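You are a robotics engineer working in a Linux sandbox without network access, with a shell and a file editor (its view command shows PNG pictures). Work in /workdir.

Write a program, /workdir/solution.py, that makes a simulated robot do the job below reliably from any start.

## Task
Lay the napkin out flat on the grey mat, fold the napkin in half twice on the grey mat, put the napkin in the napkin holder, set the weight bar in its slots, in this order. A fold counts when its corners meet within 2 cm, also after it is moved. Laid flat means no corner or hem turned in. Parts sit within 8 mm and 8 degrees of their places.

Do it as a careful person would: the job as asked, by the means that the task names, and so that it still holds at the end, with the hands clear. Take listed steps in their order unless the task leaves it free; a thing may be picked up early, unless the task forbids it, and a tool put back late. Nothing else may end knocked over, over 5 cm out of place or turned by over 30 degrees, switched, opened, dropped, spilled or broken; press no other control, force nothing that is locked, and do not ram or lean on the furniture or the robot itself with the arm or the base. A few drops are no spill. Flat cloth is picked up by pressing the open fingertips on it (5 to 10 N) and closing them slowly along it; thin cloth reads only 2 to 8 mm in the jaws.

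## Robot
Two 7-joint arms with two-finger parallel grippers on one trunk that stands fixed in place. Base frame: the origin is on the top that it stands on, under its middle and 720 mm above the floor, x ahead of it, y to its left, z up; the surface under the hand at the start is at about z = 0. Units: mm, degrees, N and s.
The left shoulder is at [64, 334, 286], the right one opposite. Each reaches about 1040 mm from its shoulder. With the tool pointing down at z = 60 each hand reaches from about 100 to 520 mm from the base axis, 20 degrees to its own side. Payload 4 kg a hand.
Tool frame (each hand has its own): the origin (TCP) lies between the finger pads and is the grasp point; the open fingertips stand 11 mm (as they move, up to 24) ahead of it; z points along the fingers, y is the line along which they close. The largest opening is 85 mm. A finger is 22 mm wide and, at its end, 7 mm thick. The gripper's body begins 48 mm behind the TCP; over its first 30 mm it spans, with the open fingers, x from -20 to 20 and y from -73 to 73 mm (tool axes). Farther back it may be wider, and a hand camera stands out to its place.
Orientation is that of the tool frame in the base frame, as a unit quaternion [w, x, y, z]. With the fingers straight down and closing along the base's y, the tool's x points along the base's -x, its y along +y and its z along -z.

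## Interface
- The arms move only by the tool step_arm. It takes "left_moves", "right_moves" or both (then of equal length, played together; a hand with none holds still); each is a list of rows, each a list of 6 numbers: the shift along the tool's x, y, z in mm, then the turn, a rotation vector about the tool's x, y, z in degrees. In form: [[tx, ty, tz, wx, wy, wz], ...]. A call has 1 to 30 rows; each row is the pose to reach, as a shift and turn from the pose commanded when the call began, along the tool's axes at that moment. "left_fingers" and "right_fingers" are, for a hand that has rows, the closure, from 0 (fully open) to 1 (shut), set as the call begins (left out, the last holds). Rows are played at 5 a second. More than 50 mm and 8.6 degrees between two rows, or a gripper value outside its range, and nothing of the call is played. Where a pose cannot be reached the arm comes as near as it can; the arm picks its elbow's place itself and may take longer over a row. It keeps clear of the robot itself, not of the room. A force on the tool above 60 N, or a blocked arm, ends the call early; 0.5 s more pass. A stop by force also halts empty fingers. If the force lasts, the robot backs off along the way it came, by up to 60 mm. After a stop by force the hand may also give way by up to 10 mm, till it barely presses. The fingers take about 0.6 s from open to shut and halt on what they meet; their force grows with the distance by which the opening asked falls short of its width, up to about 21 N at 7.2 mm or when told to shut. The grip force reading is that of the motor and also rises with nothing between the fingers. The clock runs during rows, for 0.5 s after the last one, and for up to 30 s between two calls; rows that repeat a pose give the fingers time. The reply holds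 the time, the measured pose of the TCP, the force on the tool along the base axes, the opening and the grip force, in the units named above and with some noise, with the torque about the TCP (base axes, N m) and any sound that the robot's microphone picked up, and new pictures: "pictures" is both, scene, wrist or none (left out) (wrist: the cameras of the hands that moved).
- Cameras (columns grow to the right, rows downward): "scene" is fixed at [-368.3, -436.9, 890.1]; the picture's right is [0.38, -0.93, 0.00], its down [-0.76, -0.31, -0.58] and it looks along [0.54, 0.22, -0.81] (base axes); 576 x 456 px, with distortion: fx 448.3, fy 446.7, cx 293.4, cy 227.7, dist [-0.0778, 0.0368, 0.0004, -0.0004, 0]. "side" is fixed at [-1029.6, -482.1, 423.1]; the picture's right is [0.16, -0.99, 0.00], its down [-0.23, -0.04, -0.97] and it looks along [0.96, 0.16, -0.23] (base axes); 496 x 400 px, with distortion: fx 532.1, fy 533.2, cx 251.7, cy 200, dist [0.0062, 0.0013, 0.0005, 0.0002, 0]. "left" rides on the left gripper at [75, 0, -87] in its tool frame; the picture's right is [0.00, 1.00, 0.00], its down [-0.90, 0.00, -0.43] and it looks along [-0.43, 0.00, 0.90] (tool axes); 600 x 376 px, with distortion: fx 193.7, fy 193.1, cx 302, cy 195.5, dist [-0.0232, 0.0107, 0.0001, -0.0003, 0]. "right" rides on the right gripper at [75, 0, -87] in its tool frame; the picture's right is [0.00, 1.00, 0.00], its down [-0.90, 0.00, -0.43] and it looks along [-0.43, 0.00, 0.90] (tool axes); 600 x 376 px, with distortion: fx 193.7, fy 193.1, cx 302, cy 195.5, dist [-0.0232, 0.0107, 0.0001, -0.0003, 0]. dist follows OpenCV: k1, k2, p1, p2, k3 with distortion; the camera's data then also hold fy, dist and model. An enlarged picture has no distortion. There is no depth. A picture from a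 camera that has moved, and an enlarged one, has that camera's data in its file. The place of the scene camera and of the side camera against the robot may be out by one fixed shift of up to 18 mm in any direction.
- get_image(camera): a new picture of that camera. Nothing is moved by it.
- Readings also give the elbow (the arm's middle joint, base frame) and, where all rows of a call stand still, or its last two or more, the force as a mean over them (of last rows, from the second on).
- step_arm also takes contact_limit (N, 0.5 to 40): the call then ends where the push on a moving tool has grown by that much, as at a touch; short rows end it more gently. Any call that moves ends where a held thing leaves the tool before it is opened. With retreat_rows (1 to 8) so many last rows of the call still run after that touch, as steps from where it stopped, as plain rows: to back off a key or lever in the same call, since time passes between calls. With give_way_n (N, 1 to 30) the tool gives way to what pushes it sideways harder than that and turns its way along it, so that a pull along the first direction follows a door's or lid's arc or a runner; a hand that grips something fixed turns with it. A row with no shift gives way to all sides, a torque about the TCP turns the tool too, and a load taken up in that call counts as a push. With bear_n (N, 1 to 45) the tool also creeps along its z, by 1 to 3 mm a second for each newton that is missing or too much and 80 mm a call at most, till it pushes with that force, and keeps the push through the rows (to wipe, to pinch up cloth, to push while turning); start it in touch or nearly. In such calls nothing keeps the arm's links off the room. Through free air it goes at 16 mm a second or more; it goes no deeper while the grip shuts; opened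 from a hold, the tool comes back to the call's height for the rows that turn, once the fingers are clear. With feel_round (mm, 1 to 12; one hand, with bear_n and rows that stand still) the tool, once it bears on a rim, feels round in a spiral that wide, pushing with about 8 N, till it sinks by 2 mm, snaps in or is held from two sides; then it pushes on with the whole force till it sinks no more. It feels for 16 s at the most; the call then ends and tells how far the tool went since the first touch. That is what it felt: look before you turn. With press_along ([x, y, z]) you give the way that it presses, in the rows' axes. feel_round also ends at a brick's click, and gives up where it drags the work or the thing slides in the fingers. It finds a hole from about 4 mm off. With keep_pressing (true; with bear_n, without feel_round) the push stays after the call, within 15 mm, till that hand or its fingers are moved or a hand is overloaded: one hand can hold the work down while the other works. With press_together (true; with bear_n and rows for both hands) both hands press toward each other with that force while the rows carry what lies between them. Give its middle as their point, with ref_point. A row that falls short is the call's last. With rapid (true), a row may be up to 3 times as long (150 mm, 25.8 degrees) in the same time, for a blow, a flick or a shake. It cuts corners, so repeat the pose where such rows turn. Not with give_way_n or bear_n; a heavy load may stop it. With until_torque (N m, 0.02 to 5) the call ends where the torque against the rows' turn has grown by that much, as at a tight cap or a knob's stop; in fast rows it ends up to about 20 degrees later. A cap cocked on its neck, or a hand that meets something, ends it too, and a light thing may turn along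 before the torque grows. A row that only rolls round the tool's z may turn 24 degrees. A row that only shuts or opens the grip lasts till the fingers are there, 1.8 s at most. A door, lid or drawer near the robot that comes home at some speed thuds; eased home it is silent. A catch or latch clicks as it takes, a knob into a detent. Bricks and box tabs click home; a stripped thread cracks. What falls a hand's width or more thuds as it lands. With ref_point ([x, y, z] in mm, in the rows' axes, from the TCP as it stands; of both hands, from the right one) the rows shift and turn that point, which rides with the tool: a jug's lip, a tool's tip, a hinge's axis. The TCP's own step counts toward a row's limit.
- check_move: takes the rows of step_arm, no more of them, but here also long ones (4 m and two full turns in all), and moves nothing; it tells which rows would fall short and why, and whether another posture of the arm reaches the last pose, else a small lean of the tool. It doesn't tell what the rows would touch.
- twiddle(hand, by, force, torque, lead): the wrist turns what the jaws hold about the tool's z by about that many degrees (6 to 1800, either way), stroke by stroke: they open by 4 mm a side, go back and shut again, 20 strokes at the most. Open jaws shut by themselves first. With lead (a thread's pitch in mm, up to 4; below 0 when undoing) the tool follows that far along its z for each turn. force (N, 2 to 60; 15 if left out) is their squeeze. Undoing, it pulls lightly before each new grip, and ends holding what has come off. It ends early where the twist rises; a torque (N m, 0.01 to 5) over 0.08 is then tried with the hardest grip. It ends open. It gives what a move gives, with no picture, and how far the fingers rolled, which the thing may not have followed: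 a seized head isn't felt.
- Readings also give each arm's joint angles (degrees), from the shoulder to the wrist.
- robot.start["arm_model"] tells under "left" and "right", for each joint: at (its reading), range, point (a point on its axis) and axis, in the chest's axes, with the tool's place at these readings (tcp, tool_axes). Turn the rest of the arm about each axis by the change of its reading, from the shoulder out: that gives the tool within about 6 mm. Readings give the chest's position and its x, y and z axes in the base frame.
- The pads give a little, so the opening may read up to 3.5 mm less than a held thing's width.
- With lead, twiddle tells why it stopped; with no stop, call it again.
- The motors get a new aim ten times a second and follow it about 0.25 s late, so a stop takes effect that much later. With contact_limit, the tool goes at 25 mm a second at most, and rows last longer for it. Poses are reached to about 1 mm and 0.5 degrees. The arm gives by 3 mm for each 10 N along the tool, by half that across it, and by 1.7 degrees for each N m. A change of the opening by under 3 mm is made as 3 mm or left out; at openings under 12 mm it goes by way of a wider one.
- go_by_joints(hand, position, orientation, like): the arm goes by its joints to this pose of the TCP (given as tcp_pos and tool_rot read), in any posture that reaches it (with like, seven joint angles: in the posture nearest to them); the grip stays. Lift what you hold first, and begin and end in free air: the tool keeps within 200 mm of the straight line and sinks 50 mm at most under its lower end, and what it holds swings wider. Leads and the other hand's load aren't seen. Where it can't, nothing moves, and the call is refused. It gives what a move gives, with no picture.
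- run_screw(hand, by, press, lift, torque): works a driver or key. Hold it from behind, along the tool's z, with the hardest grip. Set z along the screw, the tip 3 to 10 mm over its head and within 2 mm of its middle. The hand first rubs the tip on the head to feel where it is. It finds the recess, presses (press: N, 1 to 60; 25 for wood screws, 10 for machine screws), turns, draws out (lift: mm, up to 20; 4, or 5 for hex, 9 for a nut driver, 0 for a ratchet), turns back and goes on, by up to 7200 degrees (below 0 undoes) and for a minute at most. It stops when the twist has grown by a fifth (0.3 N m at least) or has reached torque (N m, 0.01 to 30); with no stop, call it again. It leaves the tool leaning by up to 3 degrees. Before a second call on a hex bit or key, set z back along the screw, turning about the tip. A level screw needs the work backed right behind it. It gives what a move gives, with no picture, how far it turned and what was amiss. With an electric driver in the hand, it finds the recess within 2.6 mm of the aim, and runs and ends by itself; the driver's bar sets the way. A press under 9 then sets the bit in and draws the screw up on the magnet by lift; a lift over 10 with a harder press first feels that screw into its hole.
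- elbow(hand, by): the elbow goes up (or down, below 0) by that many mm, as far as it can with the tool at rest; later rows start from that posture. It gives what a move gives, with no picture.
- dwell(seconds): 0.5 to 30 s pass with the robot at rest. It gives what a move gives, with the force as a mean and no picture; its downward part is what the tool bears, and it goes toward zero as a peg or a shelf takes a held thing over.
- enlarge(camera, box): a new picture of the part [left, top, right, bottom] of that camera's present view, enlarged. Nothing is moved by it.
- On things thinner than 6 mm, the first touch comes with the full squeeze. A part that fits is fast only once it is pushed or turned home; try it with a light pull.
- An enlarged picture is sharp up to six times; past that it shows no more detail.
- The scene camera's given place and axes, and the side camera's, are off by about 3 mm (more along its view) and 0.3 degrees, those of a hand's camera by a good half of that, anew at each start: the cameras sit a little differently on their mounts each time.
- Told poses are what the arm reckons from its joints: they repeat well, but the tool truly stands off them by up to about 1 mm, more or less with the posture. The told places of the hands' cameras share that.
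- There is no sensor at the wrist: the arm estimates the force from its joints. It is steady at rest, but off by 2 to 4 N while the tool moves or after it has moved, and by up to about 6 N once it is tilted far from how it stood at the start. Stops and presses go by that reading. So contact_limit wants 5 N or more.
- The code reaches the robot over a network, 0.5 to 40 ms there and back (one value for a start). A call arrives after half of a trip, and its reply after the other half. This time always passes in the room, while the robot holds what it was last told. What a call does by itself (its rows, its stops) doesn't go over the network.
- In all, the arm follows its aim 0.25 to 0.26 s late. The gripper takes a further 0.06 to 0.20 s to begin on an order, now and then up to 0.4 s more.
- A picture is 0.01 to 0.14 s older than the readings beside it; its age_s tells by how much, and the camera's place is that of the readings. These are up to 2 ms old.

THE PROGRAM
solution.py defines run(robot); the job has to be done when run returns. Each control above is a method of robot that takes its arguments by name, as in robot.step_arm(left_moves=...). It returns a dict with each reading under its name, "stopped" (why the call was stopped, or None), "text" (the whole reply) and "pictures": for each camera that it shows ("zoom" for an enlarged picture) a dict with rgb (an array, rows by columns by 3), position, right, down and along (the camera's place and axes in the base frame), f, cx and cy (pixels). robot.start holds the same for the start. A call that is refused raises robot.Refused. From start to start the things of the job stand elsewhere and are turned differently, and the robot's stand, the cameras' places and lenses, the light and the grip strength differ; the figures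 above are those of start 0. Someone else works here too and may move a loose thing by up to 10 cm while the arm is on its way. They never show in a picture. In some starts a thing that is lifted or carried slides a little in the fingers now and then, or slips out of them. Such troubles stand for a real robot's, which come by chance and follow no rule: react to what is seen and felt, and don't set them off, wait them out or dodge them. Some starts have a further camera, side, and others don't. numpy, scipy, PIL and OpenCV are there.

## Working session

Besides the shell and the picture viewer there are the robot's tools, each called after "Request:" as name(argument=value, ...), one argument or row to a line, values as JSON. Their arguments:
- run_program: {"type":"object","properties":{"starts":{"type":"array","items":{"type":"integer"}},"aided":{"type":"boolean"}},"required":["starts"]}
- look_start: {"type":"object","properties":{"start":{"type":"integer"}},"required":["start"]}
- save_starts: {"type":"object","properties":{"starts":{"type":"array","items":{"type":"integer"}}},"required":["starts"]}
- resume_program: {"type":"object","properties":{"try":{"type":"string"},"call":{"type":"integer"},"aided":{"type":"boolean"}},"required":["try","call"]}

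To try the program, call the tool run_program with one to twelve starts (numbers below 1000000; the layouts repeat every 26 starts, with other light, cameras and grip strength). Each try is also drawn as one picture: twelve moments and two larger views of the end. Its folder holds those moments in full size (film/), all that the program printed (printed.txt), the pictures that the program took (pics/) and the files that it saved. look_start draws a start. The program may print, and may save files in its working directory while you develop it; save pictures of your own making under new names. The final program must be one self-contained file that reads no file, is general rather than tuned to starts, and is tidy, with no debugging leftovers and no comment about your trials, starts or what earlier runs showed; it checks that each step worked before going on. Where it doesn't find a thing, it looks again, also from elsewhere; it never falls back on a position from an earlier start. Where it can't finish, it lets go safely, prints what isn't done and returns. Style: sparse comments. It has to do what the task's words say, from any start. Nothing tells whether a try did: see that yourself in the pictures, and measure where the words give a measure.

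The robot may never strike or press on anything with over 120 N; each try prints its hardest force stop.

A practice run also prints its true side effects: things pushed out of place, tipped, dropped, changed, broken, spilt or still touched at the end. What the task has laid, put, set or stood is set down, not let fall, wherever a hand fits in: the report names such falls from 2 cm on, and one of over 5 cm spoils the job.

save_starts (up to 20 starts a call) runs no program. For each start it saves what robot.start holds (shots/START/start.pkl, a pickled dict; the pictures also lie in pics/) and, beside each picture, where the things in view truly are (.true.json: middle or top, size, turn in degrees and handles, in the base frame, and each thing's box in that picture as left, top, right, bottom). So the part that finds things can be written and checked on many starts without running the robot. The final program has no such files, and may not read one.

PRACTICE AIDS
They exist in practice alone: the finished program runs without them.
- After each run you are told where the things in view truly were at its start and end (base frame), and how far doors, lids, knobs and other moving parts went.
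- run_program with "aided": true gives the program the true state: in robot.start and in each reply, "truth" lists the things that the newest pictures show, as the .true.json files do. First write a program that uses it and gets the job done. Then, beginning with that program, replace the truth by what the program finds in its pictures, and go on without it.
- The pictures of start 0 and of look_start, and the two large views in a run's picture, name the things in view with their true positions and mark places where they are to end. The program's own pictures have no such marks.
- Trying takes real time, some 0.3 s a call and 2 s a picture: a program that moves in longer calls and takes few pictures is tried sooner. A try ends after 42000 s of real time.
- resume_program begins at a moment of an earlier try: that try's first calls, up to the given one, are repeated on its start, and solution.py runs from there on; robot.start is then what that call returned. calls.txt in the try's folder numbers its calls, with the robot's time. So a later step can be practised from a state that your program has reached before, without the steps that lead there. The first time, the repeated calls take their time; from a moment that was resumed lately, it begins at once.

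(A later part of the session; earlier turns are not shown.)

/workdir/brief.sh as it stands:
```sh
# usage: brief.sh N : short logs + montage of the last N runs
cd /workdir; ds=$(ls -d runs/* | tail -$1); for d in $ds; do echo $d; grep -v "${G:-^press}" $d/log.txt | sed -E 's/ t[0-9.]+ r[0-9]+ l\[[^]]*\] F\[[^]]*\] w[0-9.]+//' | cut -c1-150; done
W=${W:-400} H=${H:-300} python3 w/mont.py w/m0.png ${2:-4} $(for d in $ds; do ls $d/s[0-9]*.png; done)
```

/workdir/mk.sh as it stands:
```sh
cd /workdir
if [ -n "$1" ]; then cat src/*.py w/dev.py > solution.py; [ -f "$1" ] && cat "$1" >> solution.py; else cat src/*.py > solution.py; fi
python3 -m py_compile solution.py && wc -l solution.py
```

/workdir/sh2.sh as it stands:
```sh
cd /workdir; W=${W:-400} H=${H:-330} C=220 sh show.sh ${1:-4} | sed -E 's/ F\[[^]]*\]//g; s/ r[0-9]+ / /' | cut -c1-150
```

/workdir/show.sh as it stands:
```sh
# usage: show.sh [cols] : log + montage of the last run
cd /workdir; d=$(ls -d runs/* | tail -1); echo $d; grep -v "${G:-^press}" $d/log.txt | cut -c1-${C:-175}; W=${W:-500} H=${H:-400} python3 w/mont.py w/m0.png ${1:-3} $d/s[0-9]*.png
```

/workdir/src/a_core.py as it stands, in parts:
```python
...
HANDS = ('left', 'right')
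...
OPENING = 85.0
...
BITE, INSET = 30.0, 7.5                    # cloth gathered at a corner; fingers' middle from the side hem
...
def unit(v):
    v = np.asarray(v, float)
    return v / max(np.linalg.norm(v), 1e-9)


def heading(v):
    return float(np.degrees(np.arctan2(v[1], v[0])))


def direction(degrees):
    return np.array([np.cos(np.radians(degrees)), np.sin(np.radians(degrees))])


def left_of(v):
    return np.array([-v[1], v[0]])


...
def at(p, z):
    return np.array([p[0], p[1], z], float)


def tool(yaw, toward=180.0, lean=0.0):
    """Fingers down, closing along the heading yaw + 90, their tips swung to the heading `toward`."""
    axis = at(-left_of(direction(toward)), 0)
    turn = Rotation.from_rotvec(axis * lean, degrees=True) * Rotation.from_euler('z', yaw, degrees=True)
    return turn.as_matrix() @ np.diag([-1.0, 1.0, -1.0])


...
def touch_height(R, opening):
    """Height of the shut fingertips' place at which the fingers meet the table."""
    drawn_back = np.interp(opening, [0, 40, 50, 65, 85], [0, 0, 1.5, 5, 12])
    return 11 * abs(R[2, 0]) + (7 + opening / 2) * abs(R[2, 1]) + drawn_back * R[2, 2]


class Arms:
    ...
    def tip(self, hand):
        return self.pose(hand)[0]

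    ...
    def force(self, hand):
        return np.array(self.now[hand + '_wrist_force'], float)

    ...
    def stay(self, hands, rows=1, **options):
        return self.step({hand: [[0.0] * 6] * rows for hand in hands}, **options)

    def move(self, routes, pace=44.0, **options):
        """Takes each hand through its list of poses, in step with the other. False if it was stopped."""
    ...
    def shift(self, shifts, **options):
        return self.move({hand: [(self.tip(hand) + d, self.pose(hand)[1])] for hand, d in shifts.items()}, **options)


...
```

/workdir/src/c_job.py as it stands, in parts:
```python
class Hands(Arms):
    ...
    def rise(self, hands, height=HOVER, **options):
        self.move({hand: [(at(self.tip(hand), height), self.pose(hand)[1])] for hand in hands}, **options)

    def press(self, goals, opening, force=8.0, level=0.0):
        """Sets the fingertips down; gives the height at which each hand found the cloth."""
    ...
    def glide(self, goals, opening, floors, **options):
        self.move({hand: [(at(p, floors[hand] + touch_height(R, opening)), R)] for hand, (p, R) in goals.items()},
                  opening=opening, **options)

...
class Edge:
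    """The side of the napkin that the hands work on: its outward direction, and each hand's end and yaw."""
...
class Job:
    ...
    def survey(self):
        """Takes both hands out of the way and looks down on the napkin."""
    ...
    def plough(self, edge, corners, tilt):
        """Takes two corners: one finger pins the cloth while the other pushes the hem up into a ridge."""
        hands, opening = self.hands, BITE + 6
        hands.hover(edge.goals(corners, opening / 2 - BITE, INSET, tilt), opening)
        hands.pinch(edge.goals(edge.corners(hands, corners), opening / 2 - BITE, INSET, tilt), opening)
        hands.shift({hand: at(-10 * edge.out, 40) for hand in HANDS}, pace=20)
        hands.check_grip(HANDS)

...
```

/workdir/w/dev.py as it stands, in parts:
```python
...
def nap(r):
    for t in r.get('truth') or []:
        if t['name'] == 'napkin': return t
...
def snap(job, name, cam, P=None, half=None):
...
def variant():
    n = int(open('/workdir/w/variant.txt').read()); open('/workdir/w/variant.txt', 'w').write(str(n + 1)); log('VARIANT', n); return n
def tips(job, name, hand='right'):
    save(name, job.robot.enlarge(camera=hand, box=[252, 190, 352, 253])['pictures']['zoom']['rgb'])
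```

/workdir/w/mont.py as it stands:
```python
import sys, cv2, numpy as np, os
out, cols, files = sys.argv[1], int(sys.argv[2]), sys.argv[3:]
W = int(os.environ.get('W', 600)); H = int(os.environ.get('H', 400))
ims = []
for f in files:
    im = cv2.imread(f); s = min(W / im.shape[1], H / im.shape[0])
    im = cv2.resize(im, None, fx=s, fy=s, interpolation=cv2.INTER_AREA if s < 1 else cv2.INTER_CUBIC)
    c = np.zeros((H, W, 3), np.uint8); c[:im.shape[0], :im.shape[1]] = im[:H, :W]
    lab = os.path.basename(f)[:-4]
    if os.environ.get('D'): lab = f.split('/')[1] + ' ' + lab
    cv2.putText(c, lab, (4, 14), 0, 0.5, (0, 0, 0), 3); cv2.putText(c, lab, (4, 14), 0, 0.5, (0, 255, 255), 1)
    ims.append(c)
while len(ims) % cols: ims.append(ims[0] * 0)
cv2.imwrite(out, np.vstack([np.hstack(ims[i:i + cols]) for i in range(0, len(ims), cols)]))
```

```bash
cd /workdir
cat > w/e1.py <<'E'
def C(h): return np.array(nap(h.now)['own_corners'])[:,:2].astype(float)
def tuck(h,edge,posts,short,level=0.0,gap=2.5):
    hs=list(posts)
    def goals(f):
        g={}
        for k in hs:
            w=4+f*(short[k]-1); lean=min(np.degrees(np.arcsin(gap/(w+7))),10)
            g[k]=(posts[k]-w/2*edge.out,tool(edge.yaws[k],heading(-edge.out),lean),w)
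        return g
    def go(g,z,**o):
        o.update({k+'_fingers':float(1-g[k][2]/OPENING) for k in hs})
        h.move({k:[(at(p,z[k]+touch_height(R,w)),R)] for k,(p,R,w) in g.items()},**o)
    g=goals(1); go(g,dict.fromkeys(hs,30)); go(g,dict.fromkeys(hs,level+1.5),pace=25)
    for _ in range(5):
        h.stay(hs,2,bear_n=7.0)
        if all(h.force(k)[2]>4.5 for k in hs): break
    fl={k:h.tip(k)[2]-touch_height(g[k][1],g[k][2]) for k in hs}
    for f in (0.5,0): go(goals(f),fl)
    h.rise(hs,7+level); h.rise(hs,75,opening=16)
def run(robot):
    job=Job(robot); h=job.hands
    edge = Edge(direction(0), {'left': direction(90), 'right': direction(270)}, dict.fromkeys(HANDS, 90))
    z,dx,w=39,42,50
    def G():
        c=C(h)
        return edge.goals({'left':c[0]+[-dx,10],'right':c[1]+[-dx,14]},0,INSET)
    h.move({k:[(at(p-[40,0],62),R),(at(p,z),R)] for k,(p,R) in G().items()},pace=22)
    h.stay(HANDS,1,opening=w)
    h.rise(HANDS,75,pictures='wrist')
    c=C(h)
    for k,i in (('left',0),('right',1)): snap(job,k,k,at(c[i]-[15,0],0),60)
    short={'left':c[0,0]-c[3,0],'right':c[1,0]-c[2,0]}
    posts={'left':np.array([c[0,0]+1.5,c[3,1]-11]),'right':np.array([c[1,0]+1.5,c[2,1]+8])}
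    posts={k:p for k,p in posts.items() if short[k]>4}
    tuck(h,edge,posts,short)
    for k,i in (('left',0),('right',1)): snap(job,k,k,at(c[i]-[15,0],0),60)
E
sh mk.sh w/e1.py; echo 0 > w/variant.txt
```

```text
866 solution.py
```

Request:
resume_program(
  try="077_start12",
  call=44,
  aided=true,
)

```text
start 12: the program ran to its end; ended at 91 s after 19 calls; force stops 0; side effects: none; picture: runs/086_start12/film.png
truly, at the start (base frame, mm): napkin middle [193.0, -150.0, 11.0], its own corners [[129.0, 37.0, 1.0], [25.0, -216.0, 1.0], [153.0, -303.0, 2.0], [294.0, -48.0, 3.0]], 53% lying open; grey mat top [182.0, -180.0, 0.0], turned -90.0 degrees; napkin holder top [100.0, -580.0, 4.0], turned -90.0 degrees; weight bar middle [278.0, -510.0, 17.0], turned 93.0 degrees; napkin holder middle [100.0, -580.0, 21.0], turned -90.0 degrees
truly, at the end (base frame, mm): napkin middle [317.0, -100.0, 2.0], its own corners [[416.0, 80.0, 1.0], [399.0, -293.0, 1.0], [399.0, -285.0, 2.0], [407.0, 92.0, 1.0]], 51% lying open; grey mat top [182.0, -180.0, 0.0], turned -90.0 degrees; napkin holder top [100.0, -580.0, 4.0], turned -90.0 degrees; weight bar middle [278.0, -510.0, 17.0], turned 93.0 degrees; plate rack leaflet middle [404.0, 120.0, -172.0], turned -90.0 degrees; fittings case leaflet middle [404.0, -480.0, -172.0], turned -90.0 degrees; napkin holder middle [100.0, -580.0, 21.0], turned -90.0 degrees
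```

```bash
cd /workdir && sh sh2.sh; tail -1 runs/086*/calls.txt
```

```text
runs/086_start12
run:6            t80.8 l[365,84,39] w1.6 r[357,-272,40] w2.0 | [[414,80,1],[400,-292,1],[358,-277,39],[366,88,38]] 0.49 53.0
run:1            t82.1 l[365,83,39] w50.4 r[358,-272,40] w50.4 | [[414,80,1],[400,-292,1],[400,-281,2],[391,92,1]] 0.51 17.0
rise:1           t82.8 l[366,83,75] w50.4 r[358,-271,76] w50.4 | [[414,80,1],[400,-292,1],[400,-281,2],[391,92,1]] 0.51 17.0
go:2             t84.3 l[402,82,31] w26.4 r[358,-271,75] w50.4 | [[414,80,1],[400,-292,1],[400,-281,2],[391,92,1]] 0.51 17.0
go:2             t85.2 l[403,80,4] w26.4 r[358,-271,75] w50.4 | [[414,80,1],[400,-292,1],[400,-281,2],[392,92,1]] 0.51 17.0
tuck:2           t86.1 l[402,81,1] w26.0 r[358,-271,75] w50.4 | [[414,80,1],[400,-292,1],[400,-281,2],[392,92,1]] 0.51 17.0
tuck:2           t87.0 l[402,81,1] w26.4 r[358,-271,75] w50.4 | [[414,80,1],[400,-292,1],[400,-281,2],[392,92,1]] 0.51 17.0
go:1             t88.3 l[408,80,1] w15.2 r[357,-271,75] w50.4 | [[414,79,1],[400,-292,1],[400,-281,2],[399,92,1]] 0.51 16.0
go:1             t89.5 l[414,80,1] w3.2 r[358,-271,75] w50.4 | [[413,79,0],[399,-293,1],[399,-285,2],[408,92,1]] 0.51 17.0
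rise:1           t90.3 l[413,82,4] w4.0 r[358,-271,75] w50.4 | [[416,80,1],[399,-293,1],[399,-285,2],[407,92,1]] 0.51 17.0
rise:2           t91.2 l[414,81,75] w16.0 r[358,-271,75] w50.4 | [[416,80,1],[399,-293,1],[399,-285,2],[407,92,1]] 0.51 17.0
63 91.3 s enlarge
```

View /workdir/w/m0.png

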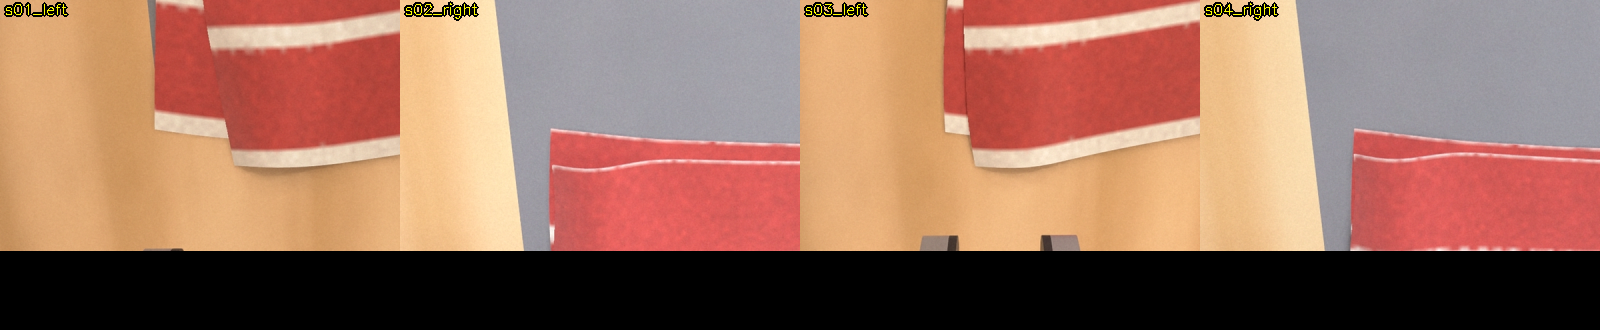

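```bash
cd /workdir
cat > w/e1.py <<'E'
def C(h): return np.array(nap(h.now)['own_corners'])[:,:2].astype(float)
def run(robot):
    job=Job(robot); h=job.hands
    cloth=job.survey()
    near_left, near_right, far_right, far_left = cloth.square
    onward = unit(far_left + near_left - far_right - near_right)
    turn = heading(onward) - 90
    sides, yaws = {'left': left_of(onward), 'right': -left_of(onward)}, {'left': turn, 'right': turn + 180}
    h.move({'left': [((300, 0, 130), tool(45))], 'right': [((430, -330, 130), tool(110))]})
    job.plough(Edge(-onward, sides, yaws), {'left': near_right, 'right': far_right}, 3.0)
    tips(job,'r'); tips(job,'l','left')
    start = {k: h.tip(k) for k in HANDS}
    def route(*stations):
        return {k: [(at(start[k][:2] + along * onward, z), tool(yaws[k])) for along, z in stations] for k in HANDS}
    h.move(route((45, 95), (125, 130), (200, 115)), pace=28, pictures='wrist')
    snap(job,'mid','scene',(310,-60,40),200)
    edge = Edge(onward, sides, yaws)
    corners = edge.corners(h, {'left': near_left - 14 * onward, 'right': far_left - 14 * onward})
    G=edge.goals(corners,-36,INSET)
    h.move({k:[(at(p-40*onward,60),R),(at(p,30),R)] for k,(p,R) in G.items()},pace=22)
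    snap(job,'down','scene',(310,30,20),130)
    h.stay(HANDS,1,opening=50)
    h.rise(HANDS,90)
    snap(job,'r','right',(400,50,10),70); snap(job,'l','left',(230,50,10),70); snap(job,'end','scene',(310,0,0),170)
E
sh mk.sh w/e1.py; echo 0 > w/variant.txt
```

```text
854 solution.py
```

Request:
resume_program(
  try="086_start12",
  call=59,
  aided=true,
)

```text
start 12: the program ran to its end; ended at 116 s after 22 calls; force stops 0; side effects: none; picture: runs/087_start12/film.png
truly, at the start (base frame, mm): napkin middle [193.0, -150.0, 11.0], its own corners [[129.0, 37.0, 1.0], [25.0, -216.0, 1.0], [153.0, -303.0, 2.0], [294.0, -48.0, 3.0]], 53% lying open; grey mat top [182.0, -180.0, 0.0], turned -90.0 degrees; napkin holder top [100.0, -580.0, 4.0], turned -90.0 degrees; weight bar middle [278.0, -510.0, 17.0], turned 93.0 degrees; napkin holder middle [100.0, -580.0, 21.0], turned -90.0 degrees
truly, at the end (base frame, mm): napkin middle [298.0, -17.0, 4.0], its own corners [[408.0, 67.0, 1.0], [252.0, -108.0, 14.0], [396.0, 74.0, 9.0], [398.0, 79.0, 1.0]], 27% lying open; grey mat top [182.0, -180.0, 0.0], turned -90.0 degrees; napkin holder top [100.0, -580.0, 4.0], turned -90.0 degrees; weight bar middle [278.0, -510.0, 17.0], turned 93.0 degrees; plate rack leaflet middle [404.0, 120.0, -172.0], turned -90.0 degrees
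```

```bash
cd /workdir && sh sh2.sh; tail -22 runs/087*/calls.txt | tr '\n' ';'
```

```text
runs/087_start12
survey:12        t94.9 l[331,130,388] w84.8 r[422,-560,267] w85.2 | [[416,80,1],[399,-293,1],[399,-285,2],[407,92,1]] 0.51 17.0
   LOCATE MAT z0 score 0.43 [ 180.7 -180.5] 0.25
   SEEN area 0.497 corners [[230, 82], [216, -294], [400, -286], [413, 76]] len [377.0, 183.0, 362.0, 183.0] square [[233, 86], [217, -299], [400, -29
run:15           t100.4 l[300,1,129] w84.8 r[430,-330,129] w85.2 | [[416,80,1],[399,-293,1],[399,-285,2],[407,92,1]] 0.51 17.0
hover:9          t102.9 l[228,-277,78] w36.4 r[393,-278,75] w35.6 | [[416,80,1],[399,-293,1],[399,-285,2],[407,92,1]] 0.51 17.0
    TEXT left hand out of reach, approached as far as the arm can: row 9 (row 9: the arm would meet the other arm; short by 12.0 mm and 2.0 degrees)
   CORNER [ 217. -299.] ([223.9, -287.8], 0, 92)
   CORNER [ 400. -291.] ([400.2, -291.8], 85, 172)
squeeze:1        t107.0 l[233,-277,2] w2.8 r[394,-280,2] w1.6 | [[402,69,1],[397,-283,0],[398,-281,16],[390,79,1]] 0.49 25.0
plough:3         t108.3 l[233,-265,36] w2.0 r[393,-269,38] w1.6 | [[402,69,1],[384,-305,1],[397,-270,52],[390,79,1]] 0.49 59.0
run:10           t110.8 l[241,-66,116] w2.0 r[401,-69,114] w1.6 | [[402,69,1],[260,-169,1],[405,-70,128],[390,79,1]] 0.31 139.0
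   CORNER [233.  73.] ([219.9, 80.7], -93, -17)
   CORNER [412.  62.] ([404.4, 71.3], 158, -90)
run:8            t113.1 l[227,45,30] w2.0 r[395,36,30] w1.6 | [[408,67,1],[252,-107,14],[399,35,44],[397,79,1]] 0.27 53.0
run:1            t114.4 l[226,45,30] w50.4 r[395,36,31] w50.0 | [[408,67,1],[252,-108,14],[396,74,9],[398,79,1]] 0.27 38.0
rise:2           t115.5 l[227,45,90] w50.4 r[395,35,90] w50.0 | [[408,67,1],[252,-108,14],[396,74,9],[398,79,1]] 0.27 32.0
60 94.9 s step_arm;61 94.9 s enlarge;62 100.4 s step_arm;63 102.9 s step_arm;64 105.0 s step_arm;65 105.9 s step_arm;66 107.0 s step_arm;67 108.3 s step_arm;68 108.3 s enlarge;69 108.3 s enlarge;70 110.8 s step_arm;71 110.9 s get_image;72 110.9 s enlarge;73 113.1 s step_arm;74 113.1 s enlarge;75 114.4 s step_arm;76 115.5 s step_arm;77 115.5 s get_image;78 115.5 s enlarge;79 115.5 s get_image;80 115.5 s enlarge;81 115.6 s enlarge;
```

View /workdir/w/m0.png

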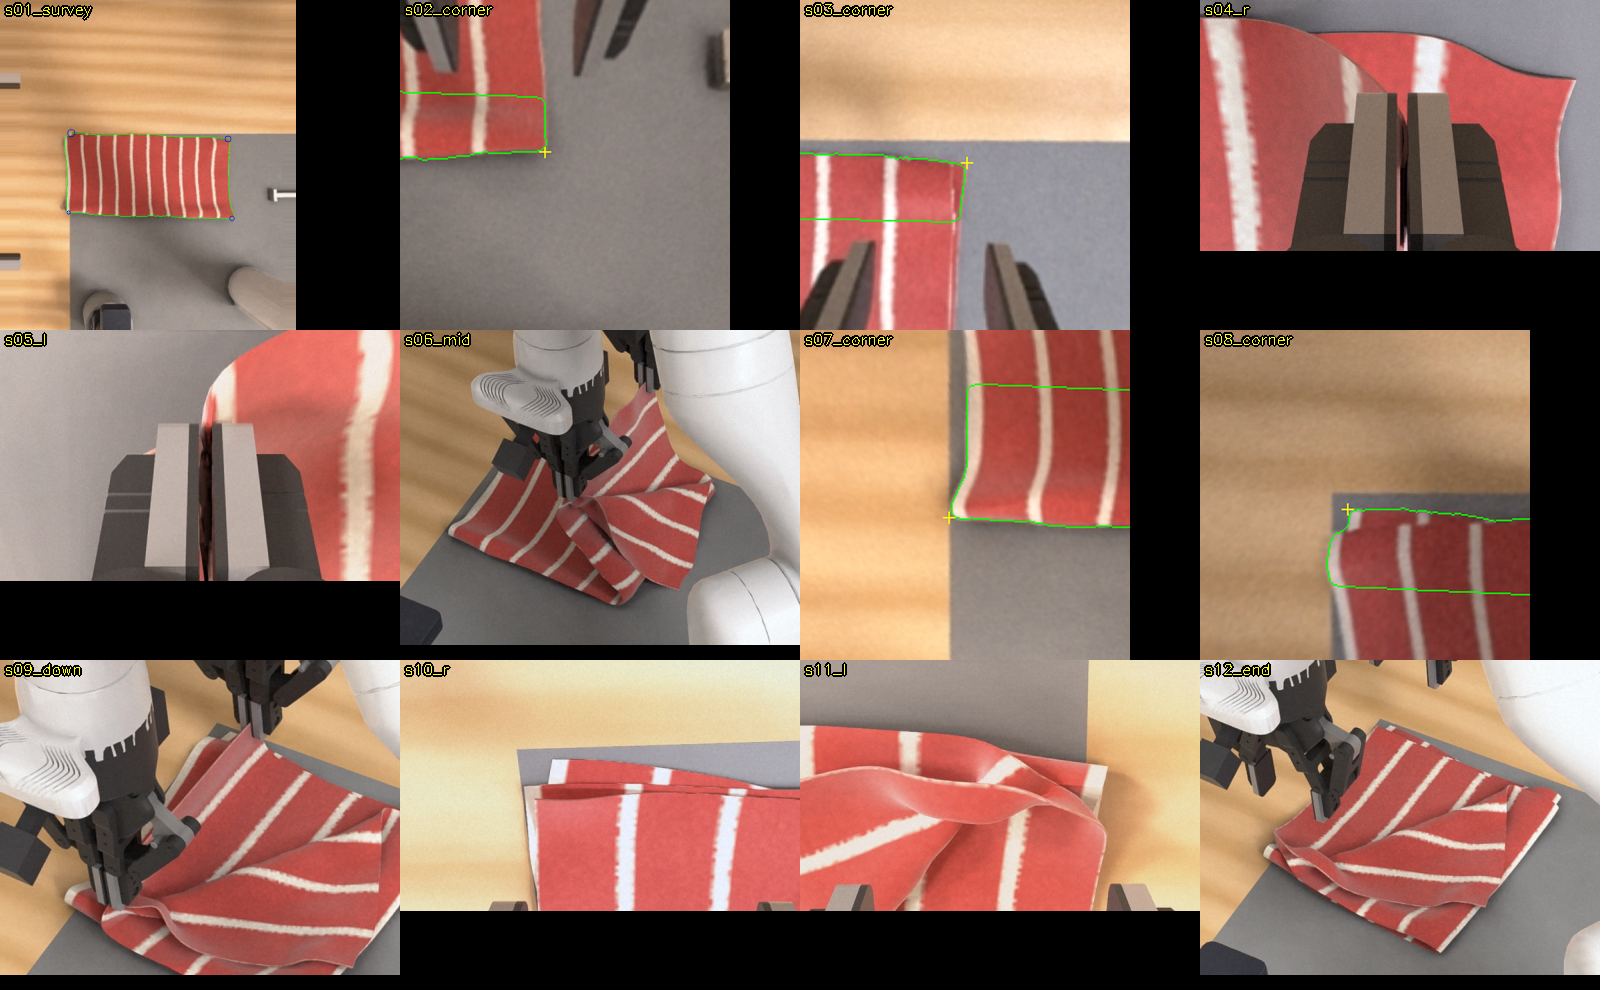

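```bash
cd /workdir
cat > w/e1.py <<'E'
def C(h): return np.array(nap(h.now)['own_corners'])[:,:2].astype(float)
def run(robot):
    job=Job(robot); h=job.hands; v=variant()
    gap,bite,steps=[(2.5,30,(36,26,16,8)),(3.3,30,(36,26,16,8)),(2.5,33,(39,27,16,8))][v]
    c=C(h); out=direction(-92); k='right'
    pin=np.array([c[1,0]-7,c[1,1]])-bite*out
    def goal(w):
        lean=min(np.degrees(np.arcsin(gap/(w+7))),10)
        return {k:(pin+w/2*out,tool(178,92,lean))}
    g=goal(steps[0]); h.move({k:[(at(g[k][0],40),g[k][1])]},opening=steps[0])
    fl=h.press(g,steps[0],8.0)
    for w in steps[1:]+(0,):
        h.glide(goal(w),w,fl)
        if w in (16,0): tips(job,'w%d'%w)
    h.shift({k:(0,10,40)},pace=20); tips(job,'up')
    h.shift({k:(0,30,30)},pace=20)
E
sh mk.sh w/e1.py; echo 0 > w/variant.txt
```

```text
846 solution.py
```

Request:
resume_program(
  try="087_start12",
  call=63,
  aided=true,
)

```text
start 12: the program ran to its end; ended at 116 s after 13 calls; force stops 0; side effects: nh napkin is still touched; picture: runs/088_start12/film.png
truly, at the start (base frame, mm): napkin middle [193.0, -150.0, 11.0], its own corners [[129.0, 37.0, 1.0], [25.0, -216.0, 1.0], [153.0, -303.0, 2.0], [294.0, -48.0, 3.0]], 53% lying open; grey mat top [182.0, -180.0, 0.0], turned -90.0 degrees; napkin holder top [100.0, -580.0, 4.0], turned -90.0 degrees; weight bar middle [278.0, -510.0, 17.0], turned 93.0 degrees; napkin holder middle [100.0, -580.0, 21.0], turned -90.0 degrees
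truly, at the end (base frame, mm): napkin middle [319.0, -98.0, 4.0], its own corners [[416.0, 80.0, 1.0], [401.0, -278.0, 1.0], [396.0, -221.0, 68.0], [407.0, 91.0, 1.0]], 50% lying open; grey mat top [182.0, -180.0, 0.0], turned -90.0 degrees; napkin holder top [100.0, -580.0, 4.0], turned -90.0 degrees; weight bar middle [278.0, -510.0, 17.0], turned 93.0 degrees; napkin holder middle [100.0, -580.0, 21.0], turned -90.0 degrees; fittings case leaflet middle [404.0, -480.0, -172.0], turned -90.0 degrees
```

Request:
resume_program(
  try="087_start12",
  call=63,
  aided=true,
)

```text
start 12: the program ran to its end; ended at 115 s after 12 calls; force stops 0; side effects: nh napkin is still touched; picture: runs/089_start12/film.png
truly, at the start (base frame, mm): napkin middle [193.0, -150.0, 11.0], its own corners [[129.0, 37.0, 1.0], [25.0, -216.0, 1.0], [153.0, -303.0, 2.0], [294.0, -48.0, 3.0]], 53% lying open; grey mat top [182.0, -180.0, 0.0], turned -90.0 degrees; napkin holder top [100.0, -580.0, 4.0], turned -90.0 degrees; weight bar middle [278.0, -510.0, 17.0], turned 93.0 degrees; napkin holder middle [100.0, -580.0, 21.0], turned -90.0 degrees
truly, at the end (base frame, mm): napkin middle [319.0, -97.0, 4.0], its own corners [[416.0, 80.0, 1.0], [400.0, -281.0, 1.0], [395.0, -221.0, 69.0], [407.0, 92.0, 1.0]], 50% lying open; grey mat top [182.0, -180.0, 0.0], turned -90.0 degrees; napkin holder top [100.0, -580.0, 4.0], turned -90.0 degrees; weight bar middle [278.0, -510.0, 17.0], turned 93.0 degrees; napkin holder middle [100.0, -580.0, 21.0], turned -90.0 degrees; fittings case leaflet middle [404.0, -480.0, -172.0], turned -90.0 degrees
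```

Request:
resume_program(
  try="087_start12",
  call=63,
  aided=true,
)

```text
start 12: the program ran to its end; ended at 115 s after 13 calls; force stops 0; side effects: nh napkin is still touched; picture: runs/090_start12/film.png
truly, at the start (base frame, mm): napkin middle [193.0, -150.0, 11.0], its own corners [[129.0, 37.0, 1.0], [25.0, -216.0, 1.0], [153.0, -303.0, 2.0], [294.0, -48.0, 3.0]], 53% lying open; grey mat top [182.0, -180.0, 0.0], turned -90.0 degrees; napkin holder top [100.0, -580.0, 4.0], turned -90.0 degrees; weight bar middle [278.0, -510.0, 17.0], turned 93.0 degrees; napkin holder middle [100.0, -580.0, 21.0], turned -90.0 degrees
truly, at the end (base frame, mm): napkin middle [319.0, -97.0, 5.0], its own corners [[416.0, 80.0, 1.0], [401.0, -277.0, 1.0], [399.0, -218.0, 69.0], [407.0, 92.0, 1.0]], 50% lying open; grey mat top [182.0, -180.0, 0.0], turned -90.0 degrees; napkin holder top [100.0, -580.0, 4.0], turned -90.0 degrees; weight bar middle [278.0, -510.0, 17.0], turned 93.0 degrees; napkin holder middle [100.0, -580.0, 21.0], turned -90.0 degrees; fittings case leaflet middle [404.0, -480.0, -172.0], turned -90.0 degrees
```

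```bash
cd /workdir && G=xxx W=500 H=320 sh brief.sh 3 3
```

```text
runs/088_start12
VARIANT 0
run:1            r[393,-282,40] F[-1,0,1] w35.6 | [[416,80,1],[399,-293,1],[399,-285,2],[407,92,1]] 0.51 17.0
press:2          r[392,-281,3] F[1,0,1] w35.6 | [[416,80,1],[399,-293,1],[400,-285,2],[407,92,1]] 0.51 17.0
press:2          r[392,-281,0] F[1,-1,5] w36.0 | [[416,80,1],[399,-293,1],[401,-285,2],[407,92,1]] 0.51 17.0
press:2          r[392,-281,0] F[0,-2,9] w36.0 | [[416,80,1],[399,-293,1],[401,-285,2],[407,92,1]] 0.51 17.0
run:1            r[393,-279,1] F[0,-5,8] w27.2 | [[416,79,1],[399,-292,1],[402,-287,2],[407,91,1]] 0.51 17.0
run:1            r[393,-272,2] F[0,-5,14] w16.4 | [[416,79,1],[400,-280,1],[402,-279,1],[407,91,1]] 0.51 17.0
run:1            r[394,-268,2] F[0,-7,16] w8.0 | [[416,79,1],[400,-272,1],[403,-271,2],[407,91,1]] 0.5 21.0
run:1            r[394,-265,2] F[1,-11,19] w8.4 | [[416,79,1],[401,-269,1],[403,-268,2],[407,91,1]] 0.5 22.0
run:3            r[391,-250,34] F[2,2,0] w1.6 | [[416,80,1],[401,-277,1],[396,-251,37],[407,91,1]] 0.5 37.0 STOP stopped in row 3 (right hand): the he
run:3            r[390,-220,65] F[0,-1,-1] w1.6 | [[416,80,1],[401,-278,1],[396,-221,68],[407,91,1]] 0.5 68.0
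runs/089_start12
VARIANT 1
run:1            r[392,-282,40] F[0,2,1] w35.6 | [[416,80,1],[399,-293,1],[399,-285,2],[407,92,1]] 0.51 17.0
press:2          r[391,-281,4] F[0,1,0] w35.6 | [[416,80,1],[399,-293,1],[400,-286,2],[407,92,1]] 0.51 17.0
press:2          r[393,-281,0] F[0,-1,8] w36.0 | [[416,80,1],[399,-293,1],[401,-285,2],[407,92,1]] 0.51 17.0
run:1            r[393,-278,2] F[1,-5,8] w27.2 | [[416,80,1],[399,-292,1],[401,-285,2],[407,92,1]] 0.51 17.0
run:1            r[393,-272,2] F[1,-6,9] w15.6 | [[416,80,1],[400,-280,1],[401,-279,3],[407,92,1]] 0.5 17.0
run:1            r[393,-267,2] F[-1,-6,14] w7.6 | [[416,80,1],[400,-271,0],[401,-271,3],[407,92,1]] 0.5 20.0
run:1            r[393,-264,2] F[1,-8,18] w7.6 | [[416,80,1],[400,-268,0],[401,-267,3],[407,92,1]] 0.5 22.0
run:3            r[392,-250,35] F[2,1,-3] w1.6 | [[416,80,1],[400,-281,1],[395,-251,39],[407,92,1]] 0.5 39.0 STOP stopped in row 3 (right hand): the h
run:3            r[392,-220,65] F[2,2,-1] w1.6 | [[416,80,1],[400,-281,1],[395,-221,69],[407,92,1]] 0.5 69.0
runs/090_start12
VARIANT 2
run:1            r[392,-281,40] F[-1,1,1] w38.8 | [[416,80,1],[399,-293,1],[399,-285,2],[407,92,1]] 0.51 17.0
press:2          r[392,-278,3] F[1,0,1] w38.8 | [[416,80,1],[399,-293,1],[400,-285,2],[407,92,1]] 0.51 17.0
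press:2          r[392,-279,0] F[1,-2,5] w38.8 | [[416,80,1],[399,-293,1],[401,-286,2],[407,92,1]] 0.51 17.0
press:2          r[392,-279,0] F[1,-2,7] w39.2 | [[416,80,1],[399,-293,1],[401,-286,2],[407,92,1]] 0.51 17.0
run:1            r[393,-275,1] F[-1,-5,9] w28.0 | [[416,80,1],[399,-289,0],[401,-287,2],[407,92,1]] 0.51 17.0
run:1            r[394,-270,1] F[-1,-7,15] w16.0 | [[416,80,1],[400,-278,1],[402,-277,6],[407,92,1]] 0.5 17.0
run:1            r[394,-263,2] F[1,-7,17] w8.4 | [[416,80,1],[401,-268,0],[402,-268,6],[407,92,1]] 0.5 20.0
run:1            r[394,-260,2] F[1,-7,24] w6.8 | [[416,80,1],[401,-264,0],[402,-264,6],[407,92,1]] 0.49 22.0
run:3            r[391,-247,33] F[2,1,-2] w2.0 | [[416,80,1],[401,-275,1],[399,-248,38],[407,92,1]] 0.5 39.0
run:3            r[391,-216,64] F[1,-3,-1] w2.0 | [[416,80,1],[401,-277,1],[399,-218,69],[407,92,1]] 0.5 69.0
```

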